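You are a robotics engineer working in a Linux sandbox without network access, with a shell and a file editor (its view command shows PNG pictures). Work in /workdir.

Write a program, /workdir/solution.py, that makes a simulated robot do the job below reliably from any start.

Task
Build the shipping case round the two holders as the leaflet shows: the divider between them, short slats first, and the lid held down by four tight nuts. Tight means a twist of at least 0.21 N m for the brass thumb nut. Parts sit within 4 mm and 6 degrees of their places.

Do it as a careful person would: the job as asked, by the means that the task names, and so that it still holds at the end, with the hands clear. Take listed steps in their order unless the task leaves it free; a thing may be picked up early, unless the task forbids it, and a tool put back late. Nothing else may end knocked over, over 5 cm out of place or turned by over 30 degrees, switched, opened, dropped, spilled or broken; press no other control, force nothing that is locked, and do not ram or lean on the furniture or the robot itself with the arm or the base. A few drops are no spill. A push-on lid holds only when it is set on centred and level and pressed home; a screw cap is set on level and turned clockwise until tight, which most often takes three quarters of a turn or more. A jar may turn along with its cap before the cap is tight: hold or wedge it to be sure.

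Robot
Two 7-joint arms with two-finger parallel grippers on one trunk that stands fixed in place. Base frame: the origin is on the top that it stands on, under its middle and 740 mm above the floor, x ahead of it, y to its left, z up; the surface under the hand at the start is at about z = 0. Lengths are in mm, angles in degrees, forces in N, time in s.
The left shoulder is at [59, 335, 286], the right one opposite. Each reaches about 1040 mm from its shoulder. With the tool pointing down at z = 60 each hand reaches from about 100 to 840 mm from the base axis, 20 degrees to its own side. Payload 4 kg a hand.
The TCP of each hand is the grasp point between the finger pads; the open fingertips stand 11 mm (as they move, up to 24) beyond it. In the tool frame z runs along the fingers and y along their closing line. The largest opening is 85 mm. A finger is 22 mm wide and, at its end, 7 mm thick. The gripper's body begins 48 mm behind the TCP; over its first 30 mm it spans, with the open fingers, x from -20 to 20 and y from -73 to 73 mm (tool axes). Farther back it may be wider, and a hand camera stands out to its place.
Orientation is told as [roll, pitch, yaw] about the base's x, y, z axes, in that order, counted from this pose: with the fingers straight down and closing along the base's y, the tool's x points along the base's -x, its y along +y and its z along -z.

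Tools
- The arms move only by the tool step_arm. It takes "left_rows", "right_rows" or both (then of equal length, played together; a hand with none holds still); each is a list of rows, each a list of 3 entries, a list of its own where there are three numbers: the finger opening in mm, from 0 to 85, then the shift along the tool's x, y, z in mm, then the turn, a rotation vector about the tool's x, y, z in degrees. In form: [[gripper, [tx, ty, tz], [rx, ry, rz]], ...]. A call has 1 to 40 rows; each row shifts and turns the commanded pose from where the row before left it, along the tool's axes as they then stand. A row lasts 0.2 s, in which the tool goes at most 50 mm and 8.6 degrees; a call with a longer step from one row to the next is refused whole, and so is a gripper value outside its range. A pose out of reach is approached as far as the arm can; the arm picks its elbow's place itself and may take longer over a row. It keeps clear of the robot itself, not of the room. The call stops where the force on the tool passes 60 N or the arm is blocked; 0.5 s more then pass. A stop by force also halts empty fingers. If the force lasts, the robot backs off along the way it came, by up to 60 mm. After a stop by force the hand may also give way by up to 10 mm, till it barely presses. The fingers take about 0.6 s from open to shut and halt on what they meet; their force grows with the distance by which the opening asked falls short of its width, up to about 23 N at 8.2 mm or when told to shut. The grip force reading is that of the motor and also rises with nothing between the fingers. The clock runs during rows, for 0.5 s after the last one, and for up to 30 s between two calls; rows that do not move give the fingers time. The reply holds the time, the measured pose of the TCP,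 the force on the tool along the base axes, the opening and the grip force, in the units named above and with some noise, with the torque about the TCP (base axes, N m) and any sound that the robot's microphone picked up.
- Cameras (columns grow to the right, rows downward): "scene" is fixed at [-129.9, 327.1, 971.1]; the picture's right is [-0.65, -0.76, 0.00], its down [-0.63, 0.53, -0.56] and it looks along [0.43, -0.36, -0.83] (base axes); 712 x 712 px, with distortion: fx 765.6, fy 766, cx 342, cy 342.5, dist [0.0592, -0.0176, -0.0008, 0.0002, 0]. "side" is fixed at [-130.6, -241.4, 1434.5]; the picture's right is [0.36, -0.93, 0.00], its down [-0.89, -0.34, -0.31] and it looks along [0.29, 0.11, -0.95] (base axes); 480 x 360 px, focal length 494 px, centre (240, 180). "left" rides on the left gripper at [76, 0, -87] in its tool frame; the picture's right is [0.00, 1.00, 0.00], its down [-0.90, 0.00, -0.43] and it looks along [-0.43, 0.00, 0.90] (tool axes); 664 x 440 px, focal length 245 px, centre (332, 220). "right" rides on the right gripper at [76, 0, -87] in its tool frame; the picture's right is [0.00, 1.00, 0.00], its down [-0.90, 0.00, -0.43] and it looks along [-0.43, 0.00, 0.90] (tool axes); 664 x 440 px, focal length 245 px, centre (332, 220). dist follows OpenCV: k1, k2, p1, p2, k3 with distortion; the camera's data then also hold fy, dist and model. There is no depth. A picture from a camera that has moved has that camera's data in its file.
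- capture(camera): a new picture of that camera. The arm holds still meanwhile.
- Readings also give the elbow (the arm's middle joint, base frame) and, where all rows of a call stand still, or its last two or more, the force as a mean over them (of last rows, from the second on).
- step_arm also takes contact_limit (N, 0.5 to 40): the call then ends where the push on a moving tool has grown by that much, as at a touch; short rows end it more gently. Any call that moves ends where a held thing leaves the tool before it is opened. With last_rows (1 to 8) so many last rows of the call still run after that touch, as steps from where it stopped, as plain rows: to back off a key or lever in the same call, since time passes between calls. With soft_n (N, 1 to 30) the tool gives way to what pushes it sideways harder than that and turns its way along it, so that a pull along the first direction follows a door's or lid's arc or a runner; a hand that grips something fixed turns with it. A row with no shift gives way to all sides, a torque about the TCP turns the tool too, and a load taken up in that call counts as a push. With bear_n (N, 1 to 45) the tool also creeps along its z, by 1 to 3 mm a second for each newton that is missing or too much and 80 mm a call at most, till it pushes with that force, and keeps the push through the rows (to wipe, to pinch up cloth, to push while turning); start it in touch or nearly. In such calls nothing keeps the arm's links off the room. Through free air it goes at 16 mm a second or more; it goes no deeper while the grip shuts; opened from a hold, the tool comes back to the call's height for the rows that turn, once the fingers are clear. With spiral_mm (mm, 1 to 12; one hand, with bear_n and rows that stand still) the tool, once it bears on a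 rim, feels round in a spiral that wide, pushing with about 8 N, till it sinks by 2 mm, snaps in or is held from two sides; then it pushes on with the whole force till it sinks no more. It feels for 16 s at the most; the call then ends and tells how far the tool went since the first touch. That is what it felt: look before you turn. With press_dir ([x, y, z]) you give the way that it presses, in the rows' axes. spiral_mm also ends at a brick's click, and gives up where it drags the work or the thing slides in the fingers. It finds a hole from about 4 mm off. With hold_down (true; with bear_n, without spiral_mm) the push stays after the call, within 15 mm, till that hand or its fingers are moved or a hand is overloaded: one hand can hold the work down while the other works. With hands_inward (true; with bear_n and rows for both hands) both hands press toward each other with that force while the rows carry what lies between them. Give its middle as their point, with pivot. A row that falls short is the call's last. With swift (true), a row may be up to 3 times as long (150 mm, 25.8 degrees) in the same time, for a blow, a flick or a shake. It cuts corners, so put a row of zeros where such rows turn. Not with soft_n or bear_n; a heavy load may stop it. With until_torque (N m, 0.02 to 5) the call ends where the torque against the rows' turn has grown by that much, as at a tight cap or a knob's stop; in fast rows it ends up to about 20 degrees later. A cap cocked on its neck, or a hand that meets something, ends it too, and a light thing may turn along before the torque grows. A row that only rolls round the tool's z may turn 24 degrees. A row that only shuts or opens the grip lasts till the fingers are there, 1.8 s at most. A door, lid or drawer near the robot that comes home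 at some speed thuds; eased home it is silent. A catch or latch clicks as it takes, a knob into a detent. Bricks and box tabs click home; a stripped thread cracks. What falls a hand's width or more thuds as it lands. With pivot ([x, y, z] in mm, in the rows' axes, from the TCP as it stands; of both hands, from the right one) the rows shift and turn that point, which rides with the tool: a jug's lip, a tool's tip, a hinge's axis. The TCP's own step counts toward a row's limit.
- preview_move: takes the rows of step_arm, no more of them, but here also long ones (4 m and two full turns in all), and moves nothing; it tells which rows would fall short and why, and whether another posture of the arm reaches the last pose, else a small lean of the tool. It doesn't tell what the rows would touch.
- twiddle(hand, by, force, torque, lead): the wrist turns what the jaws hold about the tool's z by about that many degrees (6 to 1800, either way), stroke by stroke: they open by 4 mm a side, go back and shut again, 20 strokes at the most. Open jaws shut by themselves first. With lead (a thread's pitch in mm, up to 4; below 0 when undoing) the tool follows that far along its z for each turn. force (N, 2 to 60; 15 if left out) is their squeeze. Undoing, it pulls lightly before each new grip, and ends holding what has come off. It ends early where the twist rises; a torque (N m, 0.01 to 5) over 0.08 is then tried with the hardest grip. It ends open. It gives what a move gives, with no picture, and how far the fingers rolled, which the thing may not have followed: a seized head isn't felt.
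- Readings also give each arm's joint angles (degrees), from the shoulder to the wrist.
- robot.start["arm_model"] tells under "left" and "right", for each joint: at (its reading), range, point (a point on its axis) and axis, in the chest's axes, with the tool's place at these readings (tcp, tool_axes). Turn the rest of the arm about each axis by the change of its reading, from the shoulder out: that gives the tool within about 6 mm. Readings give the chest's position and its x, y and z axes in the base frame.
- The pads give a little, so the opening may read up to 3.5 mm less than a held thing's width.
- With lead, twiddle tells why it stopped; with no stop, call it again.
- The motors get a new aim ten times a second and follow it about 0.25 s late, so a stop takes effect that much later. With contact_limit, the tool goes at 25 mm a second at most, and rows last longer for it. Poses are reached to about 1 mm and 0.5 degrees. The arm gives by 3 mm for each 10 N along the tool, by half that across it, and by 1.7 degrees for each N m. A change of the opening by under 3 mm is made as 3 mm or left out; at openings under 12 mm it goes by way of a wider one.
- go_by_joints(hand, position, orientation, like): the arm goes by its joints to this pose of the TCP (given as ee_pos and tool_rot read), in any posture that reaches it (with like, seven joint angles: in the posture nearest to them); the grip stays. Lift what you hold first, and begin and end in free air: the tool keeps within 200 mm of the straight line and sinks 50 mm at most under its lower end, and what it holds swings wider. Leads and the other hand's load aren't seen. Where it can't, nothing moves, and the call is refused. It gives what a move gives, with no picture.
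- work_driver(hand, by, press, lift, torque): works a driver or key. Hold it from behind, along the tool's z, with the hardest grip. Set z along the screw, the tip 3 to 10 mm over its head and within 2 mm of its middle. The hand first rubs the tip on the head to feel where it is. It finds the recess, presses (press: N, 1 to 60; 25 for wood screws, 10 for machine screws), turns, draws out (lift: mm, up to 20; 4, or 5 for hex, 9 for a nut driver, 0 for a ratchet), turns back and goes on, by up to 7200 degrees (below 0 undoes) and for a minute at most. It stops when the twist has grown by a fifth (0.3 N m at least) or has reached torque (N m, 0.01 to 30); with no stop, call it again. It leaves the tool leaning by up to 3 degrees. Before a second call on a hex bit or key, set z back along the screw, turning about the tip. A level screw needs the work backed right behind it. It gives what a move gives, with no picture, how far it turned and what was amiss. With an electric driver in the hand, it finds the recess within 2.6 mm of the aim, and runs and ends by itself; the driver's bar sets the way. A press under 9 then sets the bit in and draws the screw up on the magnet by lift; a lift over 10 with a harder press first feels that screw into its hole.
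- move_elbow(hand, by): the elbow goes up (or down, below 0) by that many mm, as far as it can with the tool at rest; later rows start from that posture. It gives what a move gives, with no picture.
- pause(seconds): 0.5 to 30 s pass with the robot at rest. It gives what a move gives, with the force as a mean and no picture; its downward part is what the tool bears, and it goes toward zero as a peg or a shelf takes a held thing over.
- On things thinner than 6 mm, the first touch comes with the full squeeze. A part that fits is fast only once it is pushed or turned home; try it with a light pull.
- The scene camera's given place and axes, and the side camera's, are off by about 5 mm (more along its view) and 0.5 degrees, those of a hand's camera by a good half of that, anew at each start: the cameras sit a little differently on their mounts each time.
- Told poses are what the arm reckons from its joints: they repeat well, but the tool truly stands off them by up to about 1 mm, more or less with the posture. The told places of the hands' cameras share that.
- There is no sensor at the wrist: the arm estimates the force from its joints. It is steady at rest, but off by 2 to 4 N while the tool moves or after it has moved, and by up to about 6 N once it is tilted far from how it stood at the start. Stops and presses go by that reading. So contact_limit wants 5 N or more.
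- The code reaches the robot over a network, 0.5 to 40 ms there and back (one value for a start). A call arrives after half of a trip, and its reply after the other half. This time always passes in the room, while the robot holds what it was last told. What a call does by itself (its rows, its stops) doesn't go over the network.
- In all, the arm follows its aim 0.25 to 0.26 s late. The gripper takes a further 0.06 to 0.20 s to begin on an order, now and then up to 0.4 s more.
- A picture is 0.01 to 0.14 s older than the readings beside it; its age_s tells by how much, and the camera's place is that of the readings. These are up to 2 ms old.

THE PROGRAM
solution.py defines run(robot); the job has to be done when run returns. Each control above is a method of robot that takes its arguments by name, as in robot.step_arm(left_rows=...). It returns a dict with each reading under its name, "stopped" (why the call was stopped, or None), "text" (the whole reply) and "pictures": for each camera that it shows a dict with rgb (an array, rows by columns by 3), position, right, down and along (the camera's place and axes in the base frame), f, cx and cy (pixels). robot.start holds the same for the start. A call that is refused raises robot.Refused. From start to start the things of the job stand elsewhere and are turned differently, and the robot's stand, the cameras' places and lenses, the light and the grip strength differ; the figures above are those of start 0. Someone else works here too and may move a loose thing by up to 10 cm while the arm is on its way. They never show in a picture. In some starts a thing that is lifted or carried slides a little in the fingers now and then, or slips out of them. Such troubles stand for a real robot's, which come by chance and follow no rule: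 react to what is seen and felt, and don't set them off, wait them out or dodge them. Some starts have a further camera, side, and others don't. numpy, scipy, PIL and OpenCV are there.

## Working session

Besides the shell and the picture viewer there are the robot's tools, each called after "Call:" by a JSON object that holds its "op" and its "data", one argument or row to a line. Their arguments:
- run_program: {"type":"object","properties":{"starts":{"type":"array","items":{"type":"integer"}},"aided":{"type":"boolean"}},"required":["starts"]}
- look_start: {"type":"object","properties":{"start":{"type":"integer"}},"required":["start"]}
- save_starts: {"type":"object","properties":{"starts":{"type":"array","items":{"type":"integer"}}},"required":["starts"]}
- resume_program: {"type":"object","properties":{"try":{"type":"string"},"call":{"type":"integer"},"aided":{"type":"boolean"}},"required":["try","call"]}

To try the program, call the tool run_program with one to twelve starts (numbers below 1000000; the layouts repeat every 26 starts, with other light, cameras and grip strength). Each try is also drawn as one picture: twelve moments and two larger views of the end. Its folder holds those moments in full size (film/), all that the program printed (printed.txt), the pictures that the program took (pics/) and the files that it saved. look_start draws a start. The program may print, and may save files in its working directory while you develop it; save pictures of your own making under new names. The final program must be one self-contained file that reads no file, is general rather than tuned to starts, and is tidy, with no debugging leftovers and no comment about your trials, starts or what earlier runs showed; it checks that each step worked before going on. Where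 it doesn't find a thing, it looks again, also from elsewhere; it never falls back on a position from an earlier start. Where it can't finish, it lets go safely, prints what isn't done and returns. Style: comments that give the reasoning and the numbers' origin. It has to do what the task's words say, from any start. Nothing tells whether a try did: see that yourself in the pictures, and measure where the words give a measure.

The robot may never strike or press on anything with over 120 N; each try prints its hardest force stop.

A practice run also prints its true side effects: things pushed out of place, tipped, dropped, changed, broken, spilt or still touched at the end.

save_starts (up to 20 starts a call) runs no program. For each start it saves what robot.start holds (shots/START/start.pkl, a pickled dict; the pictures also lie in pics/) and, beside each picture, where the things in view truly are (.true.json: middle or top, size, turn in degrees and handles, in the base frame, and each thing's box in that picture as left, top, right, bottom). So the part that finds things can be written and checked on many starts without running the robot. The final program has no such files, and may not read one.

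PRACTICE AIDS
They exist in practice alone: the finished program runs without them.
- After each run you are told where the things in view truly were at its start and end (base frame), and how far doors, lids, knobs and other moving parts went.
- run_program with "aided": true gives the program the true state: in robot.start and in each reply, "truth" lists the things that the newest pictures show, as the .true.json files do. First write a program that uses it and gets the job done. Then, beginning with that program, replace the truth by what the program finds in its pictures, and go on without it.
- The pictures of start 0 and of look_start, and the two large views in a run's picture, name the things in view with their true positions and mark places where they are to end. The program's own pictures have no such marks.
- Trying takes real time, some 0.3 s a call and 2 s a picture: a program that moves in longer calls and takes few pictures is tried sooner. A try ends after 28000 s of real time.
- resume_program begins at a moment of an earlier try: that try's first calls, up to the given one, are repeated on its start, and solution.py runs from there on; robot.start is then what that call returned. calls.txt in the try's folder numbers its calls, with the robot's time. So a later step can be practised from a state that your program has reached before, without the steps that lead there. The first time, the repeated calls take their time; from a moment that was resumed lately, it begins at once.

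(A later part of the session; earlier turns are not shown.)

View /workdir/tmp/a.jpg

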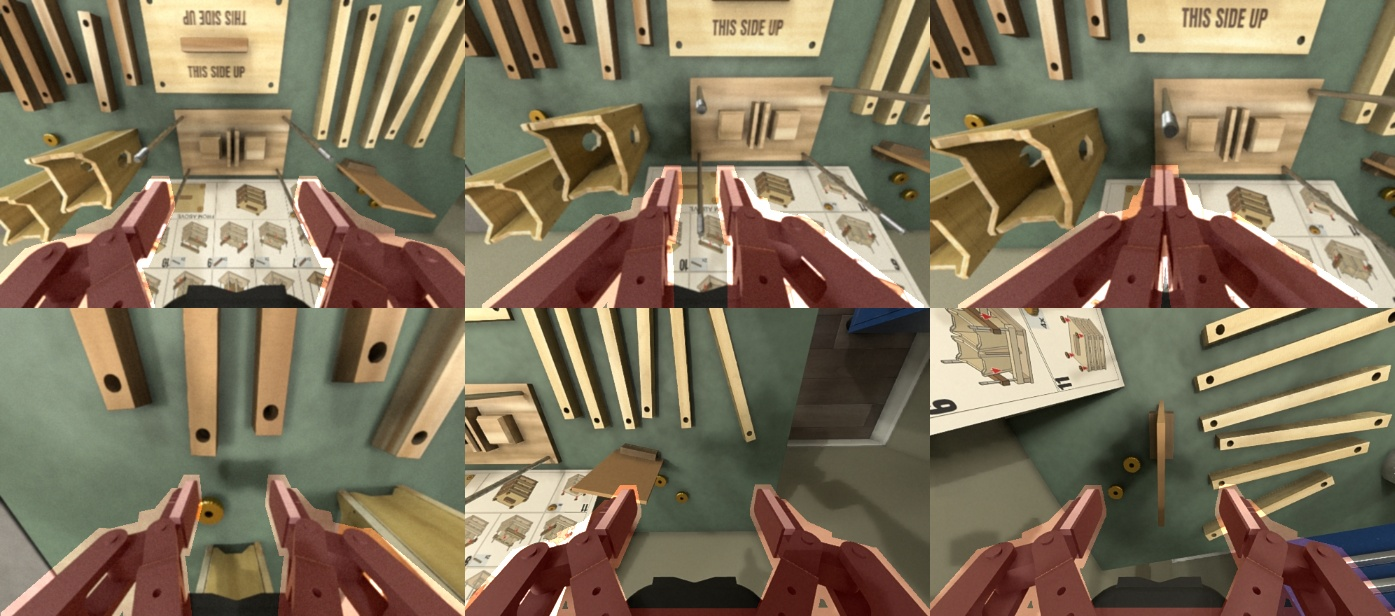

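```bash
cd /workdir && ls -la . dev runs && cat dev/p1_geometry.py
```

```text
.:
total 44
drwxr-xr-x  8 agent agent 4096 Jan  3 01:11 .
drwxr-xr-x 22 root  root  4096 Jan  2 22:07 ..
drwxr-xr-x  2 agent agent 4096 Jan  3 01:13 dev
drwxr-xr-x  2 agent agent 4096 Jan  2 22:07 pics
drwxr-xr-x  6 agent agent 4096 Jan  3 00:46 runs
drwxr-xr-x 28 agent agent 4096 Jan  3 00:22 shots
-rw-r--r--  1 agent agent 4957 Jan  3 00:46 solution.py
drwxr-xr-x  3 agent agent 4096 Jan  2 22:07 start0
drwxr-xr-x  2 agent agent 4096 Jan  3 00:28 tmp

dev:
total 80
drwxr-xr-x 2 agent agent  4096 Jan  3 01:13 .
drwxr-xr-x 8 agent agent  4096 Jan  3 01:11 ..
-rw-r--r-- 1 agent agent  2507 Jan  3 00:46 base.py
-rw-r--r-- 1 agent agent  2029 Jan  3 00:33 cal1.py
-rw-r--r-- 1 agent agent  2123 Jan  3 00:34 cal2.py
-rw-r--r-- 1 agent agent  3046 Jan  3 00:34 geo.py
-rw-r--r-- 1 agent agent  3573 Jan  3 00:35 he0.pkl
-rw-r--r-- 1 agent agent  1087 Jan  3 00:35 ld0.py
-rw-r--r-- 1 agent agent  3889 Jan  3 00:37 meas.py
-rw-r--r-- 1 agent agent  1606 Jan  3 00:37 meas2.py
-rw-r--r-- 1 agent agent   421 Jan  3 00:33 mont.py
-rw-r--r-- 1 agent agent 12108 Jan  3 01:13 p1_geometry.py
-rw-r--r-- 1 agent agent 14847 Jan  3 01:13 p2_vision.py
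-rw-r--r-- 1 agent agent   897 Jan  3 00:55 t1.py
-rw-r--r-- 1 agent agent  1233 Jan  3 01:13 t2.py

runs:
total 24
drwxr-xr-x 6 agent agent 4096 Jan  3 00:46 .
drwxr-xr-x 8 agent agent 4096 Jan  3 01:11 ..
drwxr-xr-x 4 agent agent 4096 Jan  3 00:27 003_start0
drwxr-xr-x 4 agent agent 4096 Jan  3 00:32 004_start0
drwxr-xr-x 4 agent agent 4096 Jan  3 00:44 005_start0
drwxr-xr-x 4 agent agent 4096 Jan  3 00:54 006_start0
"""Builds the shipping case: divider, two holders, twelve slats, lid and four thumb nuts.

All seeing is done with the hand cameras. Their mounts are calibrated first; after that every
part is found by laying its known edges over the pictures, on the table before it is gripped
and again in the fingers before it is set down. Lengths are in mm, angles in degrees; a pose
is a 4 x 4 matrix.
"""
import copy
import itertools

import cv2
import numpy as np
from scipy import ndimage
from scipy.spatial.transform import Rotation

# Sizes of the parts, triangulated from close pictures. The case's frame lies on the table
# under the middle of its floor, with x along the short side and y along the long one.
ROD_X, ROD_Y, ROD_TOP, ROD_RADIUS = 62.0, 103.0, 199.0, 4.0
PLATE_X, PLATE_Y = 77.0, 118.0          # half sizes of the floor and of the lid
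FLOOR_TOP = 12.0
SLAT_WIDTH, SLAT_HEIGHT, HOLE_RADIUS = 18.0, 27.0, 5.1
LID_THICKNESS, HANDLE_TOP = 8.0, 34.0
LID_SEAT = FLOOR_TOP + 6 * SLAT_HEIGHT
NUT_RADIUS, NUT_HEIGHT, THREAD_PITCH = 13.0, 15.0, 1.25
NUT_SEAT = LID_SEAT + LID_THICKNESS
HOLDER_Y = 47.0                         # middles of the blocks that the holders go over
HOLDER_HEIGHT, HOLDER_TAPER = 158.0, 3.8
DIVIDER_HEIGHT, STAND_BOTTOM = 140.0, 6.0
RODS = [np.array([sx * ROD_X, sy * ROD_Y]) for sy in (-1, 1) for sx in (1, -1)]

X, Y, Z = np.eye(3)


# ---------------------------------------------------------------- poses and solids

def pose(x=0.0, y=0.0, z=0.0, roll=0.0, pitch=0.0, yaw=0.0):
    out = np.eye(4)
    out[:3, :3] = Rotation.from_euler("xyz", [roll, pitch, yaw], degrees=True).as_matrix()
    out[:3, 3] = x, y, z
    return out


def twist(step):
    """The pose of a shift and a rotation vector."""
    out = pose(*step[:3])
    out[:3, :3] = Rotation.from_rotvec(step[3:], degrees=True).as_matrix()
    return out


def untwist(frame):
    return np.r_[frame[:3, 3], Rotation.from_matrix(frame[:3, :3]).as_rotvec(degrees=True)]


def angles(frame):
    """Roll, pitch and yaw of a pose."""
    return Rotation.from_matrix(frame[:3, :3]).as_euler("xyz", degrees=True)


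def shifted(frame, shift):
    """The pose moved along the base's axes."""
    return pose(*shift) @ frame


def inverse(frame):
    return np.linalg.inv(frame)


def carry(frame, points):
    return np.asarray(points, float) @ frame[:3, :3].T + frame[:3, 3]


def unit(vectors):
    vectors = np.asarray(vectors, float)
    return vectors / (np.linalg.norm(vectors, axis=-1, keepdims=True) + 1e-12)


def apart(a, b):
    """Level distance between two poses."""
    return float(np.linalg.norm(a[:2, 3] - b[:2, 3]))


def box(xs, ys, zs, frame=np.eye(4)):
    """A solid: six planes (n, d), with n.p + d < 0 inside."""
    planes = [np.r_[sign * axis, -sign * bound]
              for axis, span in zip((X, Y, Z), (xs, ys, zs))
              for sign, bound in ((-1, min(span)), (1, max(span)))]
    return np.array(planes) @ inverse(frame)


def moved(solids, frame):
    return np.reshape(solids, (-1, 6, 4)) @ inverse(frame)


def clearance(points, solids):
    """How far the points stay outside the solids (never more than the true distance)."""
    if len(solids) == 0:
        return np.inf
    depth = solids[:, :, :3] @ np.reshape(points, (-1, 3)).T + solids[:, :, 3:]
    return float(depth.max(axis=1).min())


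def hidden(points, eye, solids, margin=1.0):
    """For each point: does the sight line from the eye pass through a solid before it?"""
    if len(solids) == 0:
        return np.zeros(len(points), bool)
    at_eye = (solids[:, :, :3] @ eye + solids[:, :, 3] - margin)[:, :, None]
    slope = solids[:, :, :3] @ (points - eye).T
    cut = -at_eye / np.where(np.abs(slope) < 1e-9, 1e-9, slope)
    enter = np.where(slope < 0, cut, 0.0).max(axis=1)
    leave = np.where(slope >= 0, cut, np.inf).min(axis=1)
    before = 1.0 - 4.0 / np.linalg.norm(points - eye, axis=1)
    return (enter < np.minimum(leave, before)).any(axis=0)


# ---------------------------------------------------------------- the gripper's shape

def finger_joint(opening):
    """(y, z) in the tool frame of the pin that carries a finger. It swings on a 57.5 mm link,
    which gives the stated 11 to 24 mm by which the tips stand beyond the TCP."""
    y = 7.5 + opening / 2
    return y, -77.5 + np.sqrt(57.5 ** 2 - (y - 13.2) ** 2)


def tip_reach(opening):
    return finger_joint(opening)[1] + 44.5


def gripper_pieces(opening):
    """The gripper as boxes (x span, y span, z span, frame) in the tool frame."""
    y, z = finger_joint(opening)
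    crank = np.radians(33.3) - np.arcsin((y - 13.2) / 57.5)
    elbow = (30.6 + 31.7 * np.cos(crank), -83.5 + 31.7 * np.sin(crank))
    links = [((13.2, -77.5), (y, z), 19.5, 6.0), (elbow, (y + 18, z - 6.5), 13.5, 6.0),
             ((y + 18, z - 6.5), (y, z), 11.0, 6.0), ((y + 3, z), (y - 2, z + 26), 11.0, 5.0)]
    pieces = []
    for side in (pose(), pose(yaw=180)):
        pieces.append(((-11, 11), (opening / 2, opening / 2 + 7), (z + 5, z + 44.5), side))
        for (y0, z0), (y1, z1), half_x, half in links:
            along = pose(0, y0, z0, roll=np.degrees(np.arctan2(y0 - y1, z1 - z0)))
            length = np.hypot(y1 - y0, z1 - z0)
            pieces.append(((-half_x, half_x), (-half, half), (-half, length + 2), side @ along))
    pieces.append(((-30, 30), (-38, 38), (-150, -66), pose()))
    return pieces


def gripper_solids(opening):
    return np.array([box(*piece) for piece in gripper_pieces(opening)])


def gripper_points(opening):
    """Points on the gripper, its camera and the wrist, for testing how near they come to things."""
    pieces = gripper_pieces(opening) + [((58, 96), (-22, 22), (-115, -78), pose()),
                                        ((-48, 85), (-48, 48), (-260, -135), pose())]
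    clouds = []
    for *spans, frame in pieces:
        ticks = [np.linspace(a, b, int(np.clip(abs(b - a) // 9 + 2, 2, 6))) for a, b in spans]
        clouds.append(carry(frame, list(itertools.product(*ticks))))
    return np.vstack(clouds)


# ---------------------------------------------------------------- the parts' shapes

def edge(a, b, faces, count=None, drop=(0, 0, 0), radius=0.0):
    """Sample points of a straight edge, as rows of: point, direction, the normals of the two
    faces that meet there, the way across the second face, and a radius for the flank of a rod."""
    a, b = np.array(a, float), np.array(b, float)
    length = np.linalg.norm(b - a)
    count = count or int(np.clip(length // 6, 2, 30))
    inset = min(0.3, 3.0 / length)
    return [np.r_[a + (b - a) * t, unit(b - a), faces[0], faces[1], drop, radius]
            for t in np.linspace(inset, 1 - inset, count)]


def ring(x, y, z, radius, count=16):
    """The rim of a hole, or of a disc, in a face that looks up."""
    turns = np.linspace(0, 2 * np.pi, count, endpoint=False)
    return [np.r_[x + radius * c, y + radius * s, z, -s, c, 0, Z, Z, 0, 0, 0, 0]
            for c, s in zip(np.cos(turns), np.sin(turns))]


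def top_face(xs, ys, z, height, ends=None):
    """The four upper edges of a block."""
    down = (0, 0, -height)
    rows = []
    for x, out in zip(sorted(xs), (-X, X)):
        rows += edge((x, ys[0], z), (x, ys[1], z), (Z, out), ends, down)
    for y, out in zip(sorted(ys), (-Y, Y)):
        rows += edge((xs[0], y, z), (xs[1], y, z), (Z, out), None, down)
    return rows


class Shape:
    """A kind of part: the edges to look for, the solids it fills, points that lie on its wood,
    the height of its origin when it rests on the table, and the turn after which it repeats."""

    def __init__(self, name, edges, solids, inner, rest=0.0, period=180):
        self.name, self.rest, self.period = name, rest, period
        self.edges, self.solids, self.inner = np.array(edges), np.array(solids), np.array(inner, float)


def slat_shape(name, span):
    """The origin is the slat's middle; its holes lie at x = +-span, 15 mm from its ends."""
    half, side, top = span + 15, SLAT_WIDTH / 2, SLAT_HEIGHT / 2
    edges = top_face((-half, half), (-side, side), top, SLAT_HEIGHT, ends=4)
    edges += ring(span, 0, top, HOLE_RADIUS) + ring(-span, 0, top, HOLE_RADIUS)
    shape = Shape(name, edges, [box((-half, half), (-side, side), (-top, top))],
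                  [(x, 0, top) for x in np.linspace(12 - span, span - 12, 9)], rest=top)
    shape.span = span
    return shape


def lid_shape():
    top = LID_THICKNESS
    edges = top_face((-PLATE_X, PLATE_X), (-PLATE_Y, PLATE_Y), top, top)
    for x, y in RODS:
        edges += ring(x, y, top, HOLE_RADIUS, 20)
    solids = [box((-PLATE_X, PLATE_X), (-PLATE_Y, PLATE_Y), (0, top)),
              box((-9, 9), (-50, 50), (top, HANDLE_TOP))]
    return Shape("lid", edges, solids, [(x, y, top) for x in (-66, 0, 66) for y in (-85, 85)])


def case_shape():
    edges = top_face((-PLATE_X, PLATE_X), (-PLATE_Y, PLATE_Y), FLOOR_TOP, FLOOR_TOP)
    solids = [box((-PLATE_X, PLATE_X), (-PLATE_Y, PLATE_Y), (0, FLOOR_TOP))]
    for sign in (-1, 1):                # the rails beside the divider's slot
        for y in (5.8, 12.0):
            edges += edge((-40, sign * y, 34), (40, sign * y, 34), (Z, Z), 8)
    for x, y in RODS:
        for side in (-1, 1):
            edges += edge((x, y, 30), (x, y, ROD_TOP - 2), (Z, Z), 24, radius=side * ROD_RADIUS)
        solids.append(box((x - 4, x + 4), (y - 4, y + 4), (0, ROD_TOP)))
    return Shape("case", edges, solids, [(x, y, FLOOR_TOP) for x in (-55, 55) for y in (-70, 0, 70)])


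def holder_shape():
    """An open tube that widens upward, known by its scalloped rim. The wide boards face y."""
    edges, solids, inner = [], [], []
    for turn in (pose(), pose(yaw=180)):
        rim = [[(x, y + (z - 144) * 0.066, z) for x, z in
                ((-48, 157), (-42, 157), (-27.4, 144), (27.4, 144), (42, 157), (48, 157))]
               for y in (32.4, 39.4)]
        rim += [[(x + (z - 146.5) * 0.07, y, z) for y, z in
                 ((-31, 155.5), (-17, 146.5), (17, 146.5), (31, 155.5))] for x in (39.6, 46.3)]
        for line in rim:
            line = carry(turn, line)
            for a, b in zip(line, line[1:]):
                edges += edge(a, b, (Z, Z), int(np.linalg.norm(b - a) // 5 + 1))
        inner += list(carry(turn, [(-20, 35.9, 144), (20, 35.9, 144), (43, -10, 146.5), (43, 10, 146.5)]))
        for low, high, half in ((0, 75, 38), (75, 144, 44)):
            solids.append(box((-half, half), (-7, 0), (low, high), turn @ pose(y=29.9, roll=-HOLDER_TAPER)))
            solids.append(box((-7, 0), (6 - half, half - 6), (low, high), turn @ pose(x=34.5, pitch=4.6)))
        for x in (-1, 1):
            solids.append(box((34 * x, 48 * x), (25, 40), (144, HOLDER_HEIGHT), turn))
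    return Shape("holder", edges, solids, inner)


def divider_shape():
    """The origin is the middle of the card's lower edge, which runs along x."""
    top = DIVIDER_HEIGHT
    edges = top_face((-50, 50), (-3, 3), top, top, ends=2)
    for sx, sy in itertools.product((-1, 1), repeat=2):
        edges += edge((50 * sx, 3 * sy, 30), (50 * sx, 3 * sy, top), (sx * X, sy * Y), 10)
    return Shape("divider", edges, [box((-50, 50), (-3, 3), (0, top))],
                 [(x, 0, z) for x in (-42, 0, 42) for z in (60, 100, top)], rest=STAND_BOTTOM)


def nut_shape():
    edges = ring(0, 0, NUT_HEIGHT, NUT_RADIUS, 32) + ring(0, 0, NUT_HEIGHT, 3.8, 16)
    solids = [box((-12, 12), (-12, 12), (0, NUT_HEIGHT))]
    return Shape("nut", edges, solids, [row[:3] for row in ring(0, 0, NUT_HEIGHT, 8.5, 6)], period=0)


SHORT, LONG = slat_shape("short slat", ROD_X), slat_shape("long slat", ROD_Y)
LID, CASE, HOLDER, DIVIDER, NUT = lid_shape(), case_shape(), holder_shape(), divider_shape(), nut_shape()


class Part:
    """A shape at a pose; support is the share of its edges that the pictures bore out."""

    def __init__(self, shape, frame, support=1.0):
        self.shape, self.pose, self.support = shape, frame, support

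    def solids(self):
        return moved(self.shape.solids, self.pose)


def solids_of(parts):
    return np.concatenate([np.zeros((0, 6, 4))] + [part.solids() for part in parts])
```

```bash
cd /workdir && cat dev/p2_vision.py && cat dev/t2.py
```

```text
# ---------------------------------------------------------------- seeing

def sample(image, pixels):
    """The image at fractional pixel places."""
    flat = np.reshape(pixels, (-1, pixels.shape[-2], 2)).astype(np.float32)
    out = cv2.remap(image, flat, None, cv2.INTER_LINEAR, borderMode=cv2.BORDER_REPLICATE)
    return out.reshape(pixels.shape[:-1] + image.shape[2:])


def edge_field(image, blur):
    """Edges as double-angle vectors of length 0 to 1. Summed along a line's normal they
    reward an edge that runs with the line and punish one that crosses it."""
    gx, gy = (cv2.Sobel(image, cv2.CV_32F, *order, scale=1 / 8) for order in ((1, 0), (0, 1)))
    xx, yy, xy = (gx * gx).sum(2), (gy * gy).sum(2), (gx * gy).sum(2)
    field = np.dstack([xx - yy, 2 * xy]) / (xx + yy + 9.0 ** 2)[..., None]    # grain stays under 9 a pixel
    return cv2.GaussianBlur(field, (0, 0), blur)


class View:
    """A hand camera's picture, with where the camera and the tool were."""

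    def __init__(self, picture, tool, opening, mount):
        self.image = cv2.GaussianBlur(np.asarray(picture["rgb"], np.float32), (0, 0), 0.5)
        self.focal = picture["f"]
        self.centre = np.array([picture["cx"], picture["cy"]]) - 0.5
        axes = Rotation.from_matrix(np.array([picture[key] for key in ("right", "down", "along")]).T)
        self.told = pose(*picture["position"])
        self.told[:3, :3] = axes.as_matrix()
        self.camera = self.told @ twist(mount)
        self.tool, self.opening = tool, opening
        # Wood and brass are redder than the green mat, whose own tint depends on the camera.
        red, green = self.image[..., 0], self.image[..., 1]
        warmth = (red - green) / (red + green + 20)
        self.warmth = warmth - np.percentile(warmth[:240][green[:240] > 40], 12)

    @property
    def eye(self):
        return self.camera[:3, 3]

    def in_hand(self):
        """The same view counted from the tool, for a part that rides in the fingers."""
        view = copy.copy(self)
        view.camera, view.tool = inverse(self.tool) @ self.camera, pose()
        return view

    def depth(self, points):
        return (points - self.eye) @ self.camera[:3, 2]

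    def project(self, points):
        local = (points - self.eye) @ self.camera[:3, :3]
        return local[..., :2] / np.maximum(local[..., 2:], 1.0) * self.focal + self.centre

    def within(self, pixels, border=4):
        height, width = self.image.shape[:2]
        return ((pixels >= border) & (pixels < (width - border, height - border))).all(axis=-1)

    def sees(self, points, solids=()):
        blocks = np.concatenate([moved(gripper_solids(self.opening), self.tool), np.reshape(solids, (-1, 6, 4))])
        return self.within(self.project(points)) & (self.depth(points) > 20) & ~hidden(points, self.eye, blocks)

    def free_pixels(self):
        """1 where the picture isn't covered by the gripper."""
        free = np.ones(self.image.shape[:2], np.float32)
        for *spans, frame in gripper_pieces(self.opening):
            corners = carry(frame, list(itertools.product(*spans)))
            corners[:, 2] = np.maximum(corners[:, 2], -85)      # the rest is behind the camera
            hull = cv2.convexHull(self.project(carry(self.tool, corners)).astype(np.int32))
            cv2.fillConvexPoly(free, hull, 0)
        return cv2.erode(free, np.ones((9, 9), np.uint8))

    def plane(self, xs, ys, z):
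        """Pixels of a level grid of points."""
        grid = np.stack(np.broadcast_arrays(xs[None, :], ys[:, None], z), axis=-1)
        return self.project(grid)


def trace(view, edges, frame):
    """Where a part's edge samples lie, in space and in the picture, and their normals there."""
    points, along = carry(frame, edges[:, :3]), edges[:, 3:6] @ frame[:3, :3].T
    points = points + edges[:, 15:] * unit(np.cross(along, view.eye - points))
    pixels = view.project(points)
    normals = unit(view.project(points + 0.1 * along) - pixels)[:, ::-1] * (1, -1)
    return points, pixels, normals


def usable_edges(view, edges, frame, solids):
    """The samples that this view shows, without those whose side face is seen so nearly
    edge-on that its two edges blur into one."""
    points, pixels, normals = trace(view, edges, frame)
    sight = unit(view.eye - points) @ frame[:3, :3]
    first, second = (edges[:, 6:9] * sight).sum(1), (edges[:, 9:12] * sight).sum(1)
    flank = np.abs(((view.project(points + edges[:, 12:15] @ frame[:3, :3].T) - pixels) * normals).sum(1))
    blurred = (second > 0) & (flank > 0.4) & (flank < 3.0)
    facing = (first > 0.1) | (second > 0.1) | (edges[:, 15] != 0)
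    return edges[facing & ~blurred & view.sees(points, solids)]


def find_steps(view, pixels, normals, reach):
    """Along each normal, the offset of the best colour step within reach, and its steepness."""
    ticks = np.arange(-reach - 2.5, reach + 2.51, 0.25)
    line = pixels[:, None] + normals[:, None] * ticks[:, None]
    along = (normals[:, ::-1] * (1, -1))[:, None]
    profile = sum(sample(view.image, line + k * along) for k in (-0.8, 0, 0.8)) / 3

    def steepness(values):
        return 4 * np.linalg.norm(ndimage.gaussian_filter1d(values, 1.5, axis=1, order=1), axis=2)

    slope = steepness(profile)
    peaks = (slope == ndimage.maximum_filter1d(slope, 5, axis=1)) & (np.abs(ticks) <= reach + 0.5)
    merit = np.sqrt(slope) * peaks / (1 + 0.5 * (ticks / reach) ** 2)
    best, rows = merit.argmax(1), np.arange(len(pixels))
    # The lens blurs light, not grey levels: only with the gamma undone is the step's middle
    # where the edge is.
    slope_of_light = steepness((profile / 255) ** 2.2) * (np.abs(ticks - ticks[best, None]) <= 1.75)
    weight = np.maximum(slope_of_light - 0.6 * slope_of_light.max(1, keepdims=True), 0) + 1e-12
    return (weight * ticks).sum(1) / weight.sum(1), slope[rows, best] * (merit[rows, best] > 0)


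LYING = (10, 10, 1.0, 0.3, 0.3, 6)      # how far a fit may move a part that rests on something level


def fit(shape, guess, views, freedom=LYING, solids=(), reaches=(4, 2.5, 1.5, 1.5)):
    """Moves the shape from the guess until its edges lie on the pictures' edges."""
    step, stiffness = np.zeros(6), np.diag(1 / np.array(freedom, float) ** 2)
    edges = [usable_edges(view, shape.edges, guess, solids) for view in views]
    pairs = [(view, rows) for view, rows in zip(views, edges) if len(rows)]
    if sum(map(len, edges)) < 12:
        return Part(shape, guess, 0.0)
    for reach in reaches:
        frame, slopes, offsets, strengths = guess @ twist(step), [], [], []
        for view, rows in pairs:
            points, pixels, normals = trace(view, rows, frame)
            offset, strength = find_steps(view, pixels, normals, reach)
            outward = (normals * (pixels - view.centre)).sum(1, keepdims=True)
            by_shift = np.hstack([normals * view.focal, -outward]) @ view.camera[:3, :3].T
            by_shift /= view.depth(points)[:, None]
            by_turn = np.radians(np.cross(points - frame[:3, 3], by_shift))
            slopes.append(np.hstack([by_shift @ guess[:3, :3], by_turn @ guess[:3, :3]]))
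            offsets.append(offset)
            strengths.append(strength)
        slopes, offsets, found = np.vstack(slopes), np.hstack(offsets), np.hstack(strengths) > 5
        change = np.zeros(6)
        for scale in (reach, reach / 2, reach / 4, reach / 4):
            weight = found / (1 + ((offsets - slopes @ change) / scale) ** 2) ** 2 / 0.7 ** 2
            change = np.linalg.solve(slopes.T * weight @ slopes + stiffness,
                                     slopes.T * weight @ offsets - stiffness @ step)
        step = step + change
    support = np.mean(found & (np.abs(offsets - slopes @ change) < 0.7))
    return Part(shape, guess @ twist(step), float(support))


def woodenness(part, views, solids=()):
    """The share of the part's inner points that don't show the mat's colour."""
    points, votes = carry(part.pose, part.shape.inner), []
    for view in views:
        pixels = view.project(points)
        bright = sample(view.image, pixels).min(axis=1) > 215       # a glint has no colour
        votes += list(((sample(view.warmth, pixels) > 0.045) | bright)[view.sees(points, solids)])
    return float(np.mean(votes)) if votes else 0.0


def level_template(shape, yaw):
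    """The shape's level edges, turned: their places, their heights in steps of 4 mm below the
    topmost one, and their normals as double-angle vectors."""
    rows = shape.edges[(np.abs(shape.edges[:, 5]) < 0.8)]
    turn = pose(z=shape.rest, yaw=yaw)
    points, along = carry(turn, rows[:, :3]), rows[:, 3:6] @ turn[:3, :3].T
    double = 2 * np.arctan2(along[:, 0], -along[:, 1])
    top = points[:, 2].max()
    heights = np.round(top - 4 * np.round((top - points[:, 2]) / 4 - 1e-6), 1)
    return points[:, :2], heights, np.c_[np.cos(double), np.sin(double)].astype(np.float32)


def candidates(shape, views, region, count):
    """Rough poses of a shape that rests on the table in region = (x0, x1, y0, y1). The pictures
    are laid onto the planes of its edges, where only edges at that height agree between them."""
    cell = 2.0 if shape.period else 1.0
    places, heights, _ = level_template(shape, 0)
    extent = np.linalg.norm(places, axis=1).max()
    pad = int(extent / cell) + 2
    xs, ys = (np.arange(a - pad * cell, b + pad * cell, cell) for a, b in (region[:2], region[2:]))
    fields = {z: np.zeros((len(ys), len(xs), 3), np.float32) for z in set(heights)}
    for view in views:
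        free = view.free_pixels()
        for z, total in fields.items():
            pixels = view.plane(xs, ys, z)
            seen = cv2.erode(sample(free, pixels) * view.within(pixels), np.ones((5, 5), np.uint8))
            total += np.dstack([edge_field(sample(view.image, pixels), 0.9) * seen[..., None], seen])
    fields = {z: [total[..., k] / np.maximum(total[..., 2], 1) for k in (0, 1)] for z, total in fields.items()}
    best = np.full((len(ys) - 2 * pad, len(xs) - 2 * pad), -1.0, np.float32)
    best_yaw = np.zeros_like(best)
    for yaw in np.arange(0, shape.period or 1, np.degrees(1.8 * cell / extent)):
        score = np.zeros_like(best)
        places, heights, normals = level_template(shape, yaw)
        for (i, j), z, normal in zip(np.round(places / cell).astype(int) + pad, heights, normals):
            for field, weight in zip(fields[z], normal):
                score += weight * field[j:j + best.shape[0], i:i + best.shape[1]]
        score /= len(places)
        best_yaw[score > best] = yaw
        best = np.maximum(best, score)
    rows, columns = np.nonzero((best == ndimage.maximum_filter(best, 7)) & (best > 0.1))
    order = np.argsort(-best[rows, columns])[:count]
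    return [pose(xs[columns[k] + pad], ys[rows[k] + pad], shape.rest, yaw=best_yaw[rows[k], columns[k]])
            for k in order]


def detect(shape, views, region, count, solids=(), least=0.6):
    """Up to count parts of this shape that rest on the table in the region, the clearest first."""
    fits = [fit(shape, guess, views, solids=solids) for guess in candidates(shape, views, region, 2 * count + 5)]
    parts = []
    for part in sorted(fits, key=lambda part: -part.support):
        inner = carry(part.pose, shape.inner)
        if (part.support >= least and woodenness(part, views, solids) > 0.75
                and clearance(inner, solids_of(parts)) > 5):
            parts.append(part)
    return parts[:count]


def holes_in(view, z):
    """Middles of the dark round holes in the faces that lie z above the table."""
    xs, ys = np.arange(60.0, 560), np.arange(-700.0, 700)
    pixels = view.plane(xs, ys, z)
    sharp = np.linalg.norm(np.gradient(pixels, axis=1), axis=2) > 0.45      # a hole spans 4 pixels or more
    red = sample(view.image[..., 0], pixels)
    radius = np.hypot(*np.mgrid[-8:9, -8:9])
    core = cv2.filter2D(red, -1, (radius < 3.3) / np.sum(radius < 3.3))
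    collar = cv2.erode(cv2.GaussianBlur(red, (0, 0), 0.8), ((radius > 6.6) & (radius < 7.6)).astype(np.uint8))
    contrast = (collar - core) / (collar + 20) * (sharp & view.within(pixels, 12))
    hole = Shape("hole", ring(0, 0, 0, HOLE_RADIUS, 24), [], [])
    fits = [fit(hole, pose(xs[i], ys[j], z), [view], (5, 5, 0.01, 0.01, 0.01, 0.01), reaches=(2, 1.5))
            for j, i in zip(*np.nonzero((contrast == ndimage.maximum_filter(contrast, 11)) & (contrast > 0.25)))]
    return [part.pose[:3, 3] for part in fits if part.support > 0.85]


def calibrate(views):
    """The correction of a hand camera's told pose that makes the slats' and the lid's holes
    stand still from view to view. Also gives how many sightings agree with it."""
    points, sightings = [], []
    for k, view in enumerate(views):
        for place in holes_in(view, SLAT_HEIGHT):
            sightings.append((k, view.project(place), place))
    # A sight line belongs to a hole if it meets the others at the slats' or at the lid's height.
    used = set()
    for z in (SLAT_HEIGHT, LID_THICKNESS):
        places = np.array([views[k].eye + (place - views[k].eye) * (views[k].eye[2] - z) / (views[k].eye[2] - place[2])
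                           for k, _, place in sightings]).reshape(-1, 3)
        for place in places:
            near = [n for n in np.nonzero(np.linalg.norm(places - place, axis=1) < 11)[0] if n not in used]
            if len({sightings[n][0] for n in near}) == len(near) >= 3:
                used.update(near)
                points.append((places[near].mean(axis=0), [sightings[n][:2] for n in near]))
    if len(points) < 4:
        return np.zeros(6), 0
    which = np.array([(n, k) for n, (_, seen) in enumerate(points) for k, _ in seen])
    pixels = np.array([pixel for _, seen in points for _, pixel in seen])
    told = np.array([view.told for view in views])
    start = np.r_[np.zeros(6), np.ravel([place for place, _ in points])]
    spread = np.r_[5, 5, 8, 0.5, 0.5, 0.5, np.full(3 * len(points), 50)]

    def errors(values):
        cameras = inverse(told @ twist(values[:6]))[which[:, 1]]
        local = np.einsum("nij,nj->ni", cameras[:, :3, :3], values[6:].reshape(-1, 3)[which[:, 0]]) + cameras[:, :3, 3]
        return np.r_[np.ravel(local[:, :2] / local[:, 2:] * views[0].focal + views[0].centre - pixels),
                     0.15 * (values - start) / spread]

    values = start.copy()
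    for scale in (10, 5, 2, 1, 0.5, 0.3, 0.3):
        error = errors(values)
        slopes = np.array([(errors(values + 1e-3 * axis) - error) / 1e-3 for axis in np.eye(len(values))]).T
        weight = 1 / (1 + (error / scale) ** 2)
        weight[pixels.size:] = 1
        values -= np.linalg.solve(slopes.T * weight @ slopes, slopes.T * weight @ error)
    return values[:6], int(np.sum(np.abs(errors(values)[:pixels.size]).reshape(-1, 2).max(axis=1) < 0.5))


import pickle,time
exec(open('/workdir/dev/p1_geometry.py').read()+open('/workdir/dev/p2_vision.py').read())
L=pickle.load(open('/workdir/runs/004_start0/log.pkl','rb'))
def mk(i,m):
    d=L[i]; h=list(d['pictures'])[0]; r=d['read']
    return View(d['pictures'][h],pose(*r[h+'_ee_pos'],*r[h+'_tool_rot'])@pose(pitch=180),r[h+'_grip_width'],m)
for h,ids in (('right',[0,2,4,6,21]),('left',[31,33,35,42])):
    t=time.time(); m,n=calibrate([mk(i,np.zeros(6)) for i in ids]); print(h,m.round(2),n,time.time()-t)
    vs=[mk(i,m) for i in ids+([23,27] if h=='right' else [37])]
    reg=(120,620,-680,100) if h=='right' else (120,620,-200,680)
    for sh,c in ((CASE,1),(LID,1),(SHORT,6),(LONG,6),(HOLDER,2),(DIVIDER,1),(NUT,4)):
        t=time.time(); ps=detect(sh,vs,reg,c+1,least=.3)
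        print(' ',sh.name,'%.1fs'%(time.time()-t),' '.join('(%.1f %.1f %.1f %.1f s%.2f)'%(*p.pose[:3,3],angles(p.pose)[2],p.support) for p in ps))
ims=[]
for i in (0,13,14,28,31,38):
    v=mk(i,m if i>30 else np.array([-1.9,-.9,8.3,0,0,0])); f=v.free_pixels(); im=v.image[...,::-1].copy(); im[f==0]=im[f==0]*1.5+[0,0,50]; ims.append(cv2.resize(im,None,fx=.7,fy=.7))
cv2.imwrite('/workdir/tmp/a.jpg',np.vstack([np.hstack(ims[:3]),np.hstack(ims[3:])]))
```

```bash
cd /workdir && cat dev/base.py && cat solution.py | tail -n 120
```

```text
import time, pickle
import numpy as np
import cv2
from scipy.spatial.transform import Rotation as Rot

R0 = np.diag([-1.0, 1.0, -1.0])
def rpy(r, p, y):
    return Rot.from_euler('xyz', [r, p, y], degrees=True).as_matrix() @ R0
def to_rpy(R):
    return Rot.from_matrix(R @ R0).as_euler('xyz', degrees=True)

class Bot:
    def __init__(s, robot):
        s.r = robot; s.last = robot.start; s.grip = {h: min(85., robot.start[h+'_grip_width']) for h in ('left','right')}
        s.log = []; s.cmd = {h: s.pose(h) for h in ('left','right')}
    def pose(s, h):
        return np.array(s.last[h+'_ee_pos'], float), rpy(*s.last[h+'_tool_rot'])
    def rows(s, h, p, R, g=None, step=45., turn=8.):
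        p0, Ra = s.cmd[h]
        g = s.grip[h] if g is None else g
        rv = Rot.from_matrix(Ra.T @ R).as_rotvec(degrees=True)
        n = int(max(1, np.ceil(np.linalg.norm(p-p0)/step), np.ceil(np.linalg.norm(rv)/turn)))
        out = []
        for i in range(n):
            Ri = Ra @ Rot.from_rotvec(rv*i/n, degrees=True).as_matrix()
            out.append([float(g), (Ri.T @ (p-p0)/n).tolist(), (rv/n).tolist()])
        return out
    def move(s, h, p, R, g=None, step=45., turn=8., still=0, **kw):
        p = np.array(p, float)
        rows = s.rows(h, p, R, g, step, turn)
        rows += [[rows[-1][0], [0,0,0], [0,0,0]]]*still
        s.grip[h] = rows[-1][0]
        t = time.time()
        for i in range(0, len(rows), 40):
            s.last = s.r.step_arm(**{h+'_rows': rows[i:i+40]}, **kw)
            if s.last['stopped']: break
        L = s.last
        if L['stopped']:
            p0 = s.cmd[h][0]; d = (p-p0)/np.linalg.norm(p-p0); s.cmd[h] = (p0+d*(d@(s.pose(h)[0]-p0)), R)
        else: s.cmd[h] = (p, R)
        print(h, 'to', np.round(p,1), np.round(to_rpy(R),1), '->', L[h+'_ee_pos'], L[h+'_tool_rot'], 'F', L[h+'_ft_force'], 'M', L[h+'_moment'], 'w', L[h+'_grip_width'], L[h+'_gripper_force'], 'stop', (L['stopped'] or '')[:70], [l for l in L['text'].split('\n') if 'sound' in l or 'heard' in l or 'thud' in l], 't', L['time'], 'q', L[h+'_joint angles'])
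        return L
    def cap(s, cam, tag=''):
        t = time.time()
        L = s.r.capture(camera=cam)
        d = {k: v for k, v in L.items() if k != 'pictures'}
        d['pictures'] = {c: dict(v) for c, v in L['pictures'].items()}
        d['tag'] = tag
        s.log.append(d)
        print('cap', cam, tag, len(s.log)-1)
        return L['pictures'][cam]
    def save(s):
        pickle.dump(s.log, open('log.pkl', 'wb'))
import time, pickle
import numpy as np
import cv2
from scipy.spatial.transform import Rotation as Rot

R0 = np.diag([-1.0, 1.0, -1.0])
def rpy(r, p, y):
    return Rot.from_euler('xyz', [r, p, y], degrees=True).as_matrix() @ R0
def to_rpy(R):
    return Rot.from_matrix(R @ R0).as_euler('xyz', degrees=True)

class Bot:
    def __init__(s, robot):
        s.r = robot; s.last = robot.start; s.grip = {h: min(85., robot.start[h+'_grip_width']) for h in ('left','right')}
        s.log = []; s.cmd = {h: s.pose(h) for h in ('left','right')}
    def pose(s, h):
        return np.array(s.last[h+'_ee_pos'], float), rpy(*s.last[h+'_tool_rot'])
    def rows(s, h, p, R, g=None, step=45., turn=8.):
        p0, Ra = s.cmd[h]
        g = s.grip[h] if g is None else g
        rv = Rot.from_matrix(Ra.T @ R).as_rotvec(degrees=True)
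        n = int(max(1, np.ceil(np.linalg.norm(p-p0)/step), np.ceil(np.linalg.norm(rv)/turn)))
        out = []
        for i in range(n):
            Ri = Ra @ Rot.from_rotvec(rv*i/n, degrees=True).as_matrix()
            out.append([float(g), (Ri.T @ (p-p0)/n).tolist(), (rv/n).tolist()])
        return out
    def move(s, h, p, R, g=None, step=45., turn=8., still=0, **kw):
        p = np.array(p, float)
        rows = s.rows(h, p, R, g, step, turn)
        rows += [[rows[-1][0], [0,0,0], [0,0,0]]]*still
        s.grip[h] = rows[-1][0]
        t = time.time()
        for i in range(0, len(rows), 40):
            s.last = s.r.step_arm(**{h+'_rows': rows[i:i+40]}, **kw)
            if s.last['stopped']: break
        L = s.last
        if L['stopped']:
            p0 = s.cmd[h][0]; d = (p-p0)/np.linalg.norm(p-p0); s.cmd[h] = (p0+d*(d@(s.pose(h)[0]-p0)), R)
        else: s.cmd[h] = (p, R)
        print(h, 'to', np.round(p,1), np.round(to_rpy(R),1), '->', L[h+'_ee_pos'], L[h+'_tool_rot'], 'F', L[h+'_ft_force'], 'M', L[h+'_moment'], 'w', L[h+'_grip_width'], L[h+'_gripper_force'], 'stop', (L['stopped'] or '')[:70], [l for l in L['text'].split('\n') if 'sound' in l or 'heard' in l or 'thud' in l], 't', L['time'], 'q', L[h+'_joint angles'])
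        return L
    def cap(s, cam, tag=''):
        t = time.time()
        L = s.r.capture(camera=cam)
        d = {k: v for k, v in L.items() if k != 'pictures'}
        d['pictures'] = {c: dict(v) for c, v in L['pictures'].items()}
        d['tag'] = tag
        s.log.append(d)
        print('cap', cam, tag, len(s.log)-1)
        return L['pictures'][cam]
    def save(s):
        pickle.dump(s.log, open('log.pkl', 'wb'))

def Rz(a): return Rot.from_euler('z',a,degrees=True).as_matrix()
def Rx(a): return Rot.from_euler('x',a,degrees=True).as_matrix()
def run(robot):
    b = Bot(robot)
    def via(h,p,yaws,R):
        for y in yaws: b.move(h,b.cmd[h][0],rpy(0,0,y))
        b.move(h,p,R)
    h='right'
    # second holder
    b.move(h,[405,-300,300],rpy(0,0,-170),g=35)
    a=np.radians(4.6); c=np.array([484,-476,0])+np.array([-np.sin(a),np.cos(a),0])*35
    R=rpy(0,0,4.6-180)@Rx(-3.8)
    b.move(h, c+[0,0,230], R, g=35)
    b.move(h, c+[0,0,140], R, step=15)
    b.move(h, c+[0,0,140], R, g=0)
    b.move(h, c+[0,0,360], R)
    R=rpy(0,0,-180)@Rx(-3.8); c=np.array([405,-110+47+35,0])
    b.move(h, c+[0,0,360], R)
    b.move(h, c+[0,0,185], R)
    b.move(h, c+[0,0,145], R, step=5, contact_limit=8)
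    b.move(h, b.cmd[h][0], R, g=25)
    b.move(h, c+[0,0,260], R); b.cap(h)
    b.move(h, [400,-300,280], rpy(0,0,-90))
    b.move(h, [400,-300,280], rpy(0,0,-10))
    S=[(191,-341.6,314.4,-352.7),(143.3,-291.5,267.3,-293.3),(141.1,-404.5,265,-399.8),(173.8,-457,297.8,-456.1),(189.1,-494.1,312.9,-500.4),(157.5,-560.7,281,-551.7)]
    Lg=[(165.2,60.6,370.8,72.4),(182.9,107.3,388.5,121.2),(184.2,167.9,390.1,177.9),(164.6,232.4,369.8,213.6),(182.7,270.4,388.7,281.2),(222.7,324.8,414.9,399.1)]
    def slat(h,s,tilt,tgt,yaw,last):
        c=np.array([(s[0]+s[2])/2,(s[1]+s[3])/2,0]); a=np.degrees(np.arctan2(s[3]-s[1],s[2]-s[0]))
        R=rpy(0,tilt,a); tip=R[:,2]*23.5
        g=c+[0,0,15]-tip
        b.move(h,g*[1,1,0]+[0,0,280],R,g=36)
        b.move(h,g+[0,0,60],R); b.cap(h,'pre')
        b.move(h,g,R,step=15)
        b.move(h,g,R,g=0)
        b.move(h,g+[0,0,250],R)
        R=rpy(0,tilt,yaw); tip=R[:,2]*23.5; g=np.array([*tgt,15])-tip
        b.move(h,g+[0,0,250],R)
        b.move(h,g+[0,0,206],R,step=20); b.cap(h,'hover')
        b.move(h,g+[0,0,165 if not last else 120],R,step=5,contact_limit=7); b.cap(h,'in')
        b.move(h,b.cmd[h][0],R,g=30,still=2); print(b.last['text'].split('\n')[-3:])
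        b.move(h,g+[0,0,250],R); b.cap(h,'after')
    for k in range(3):
        for j in range(2): slat('right',S[2*k+j],25,(405,-110+(103 if j==0 else -103)),0,k==2)
        b.move('right',[400,-400,300],rpy(0,0,-20))
        b.move('left',[400,250,300],rpy(0,0,20))
        for j in range(2): slat('left',Lg[2*k+j],10,(405+(62 if j==0 else -62),-110),90,k==2)
        b.move('left',[400,350,300],rpy(0,0,40))
        b.cap('scene')
        b.save()
```

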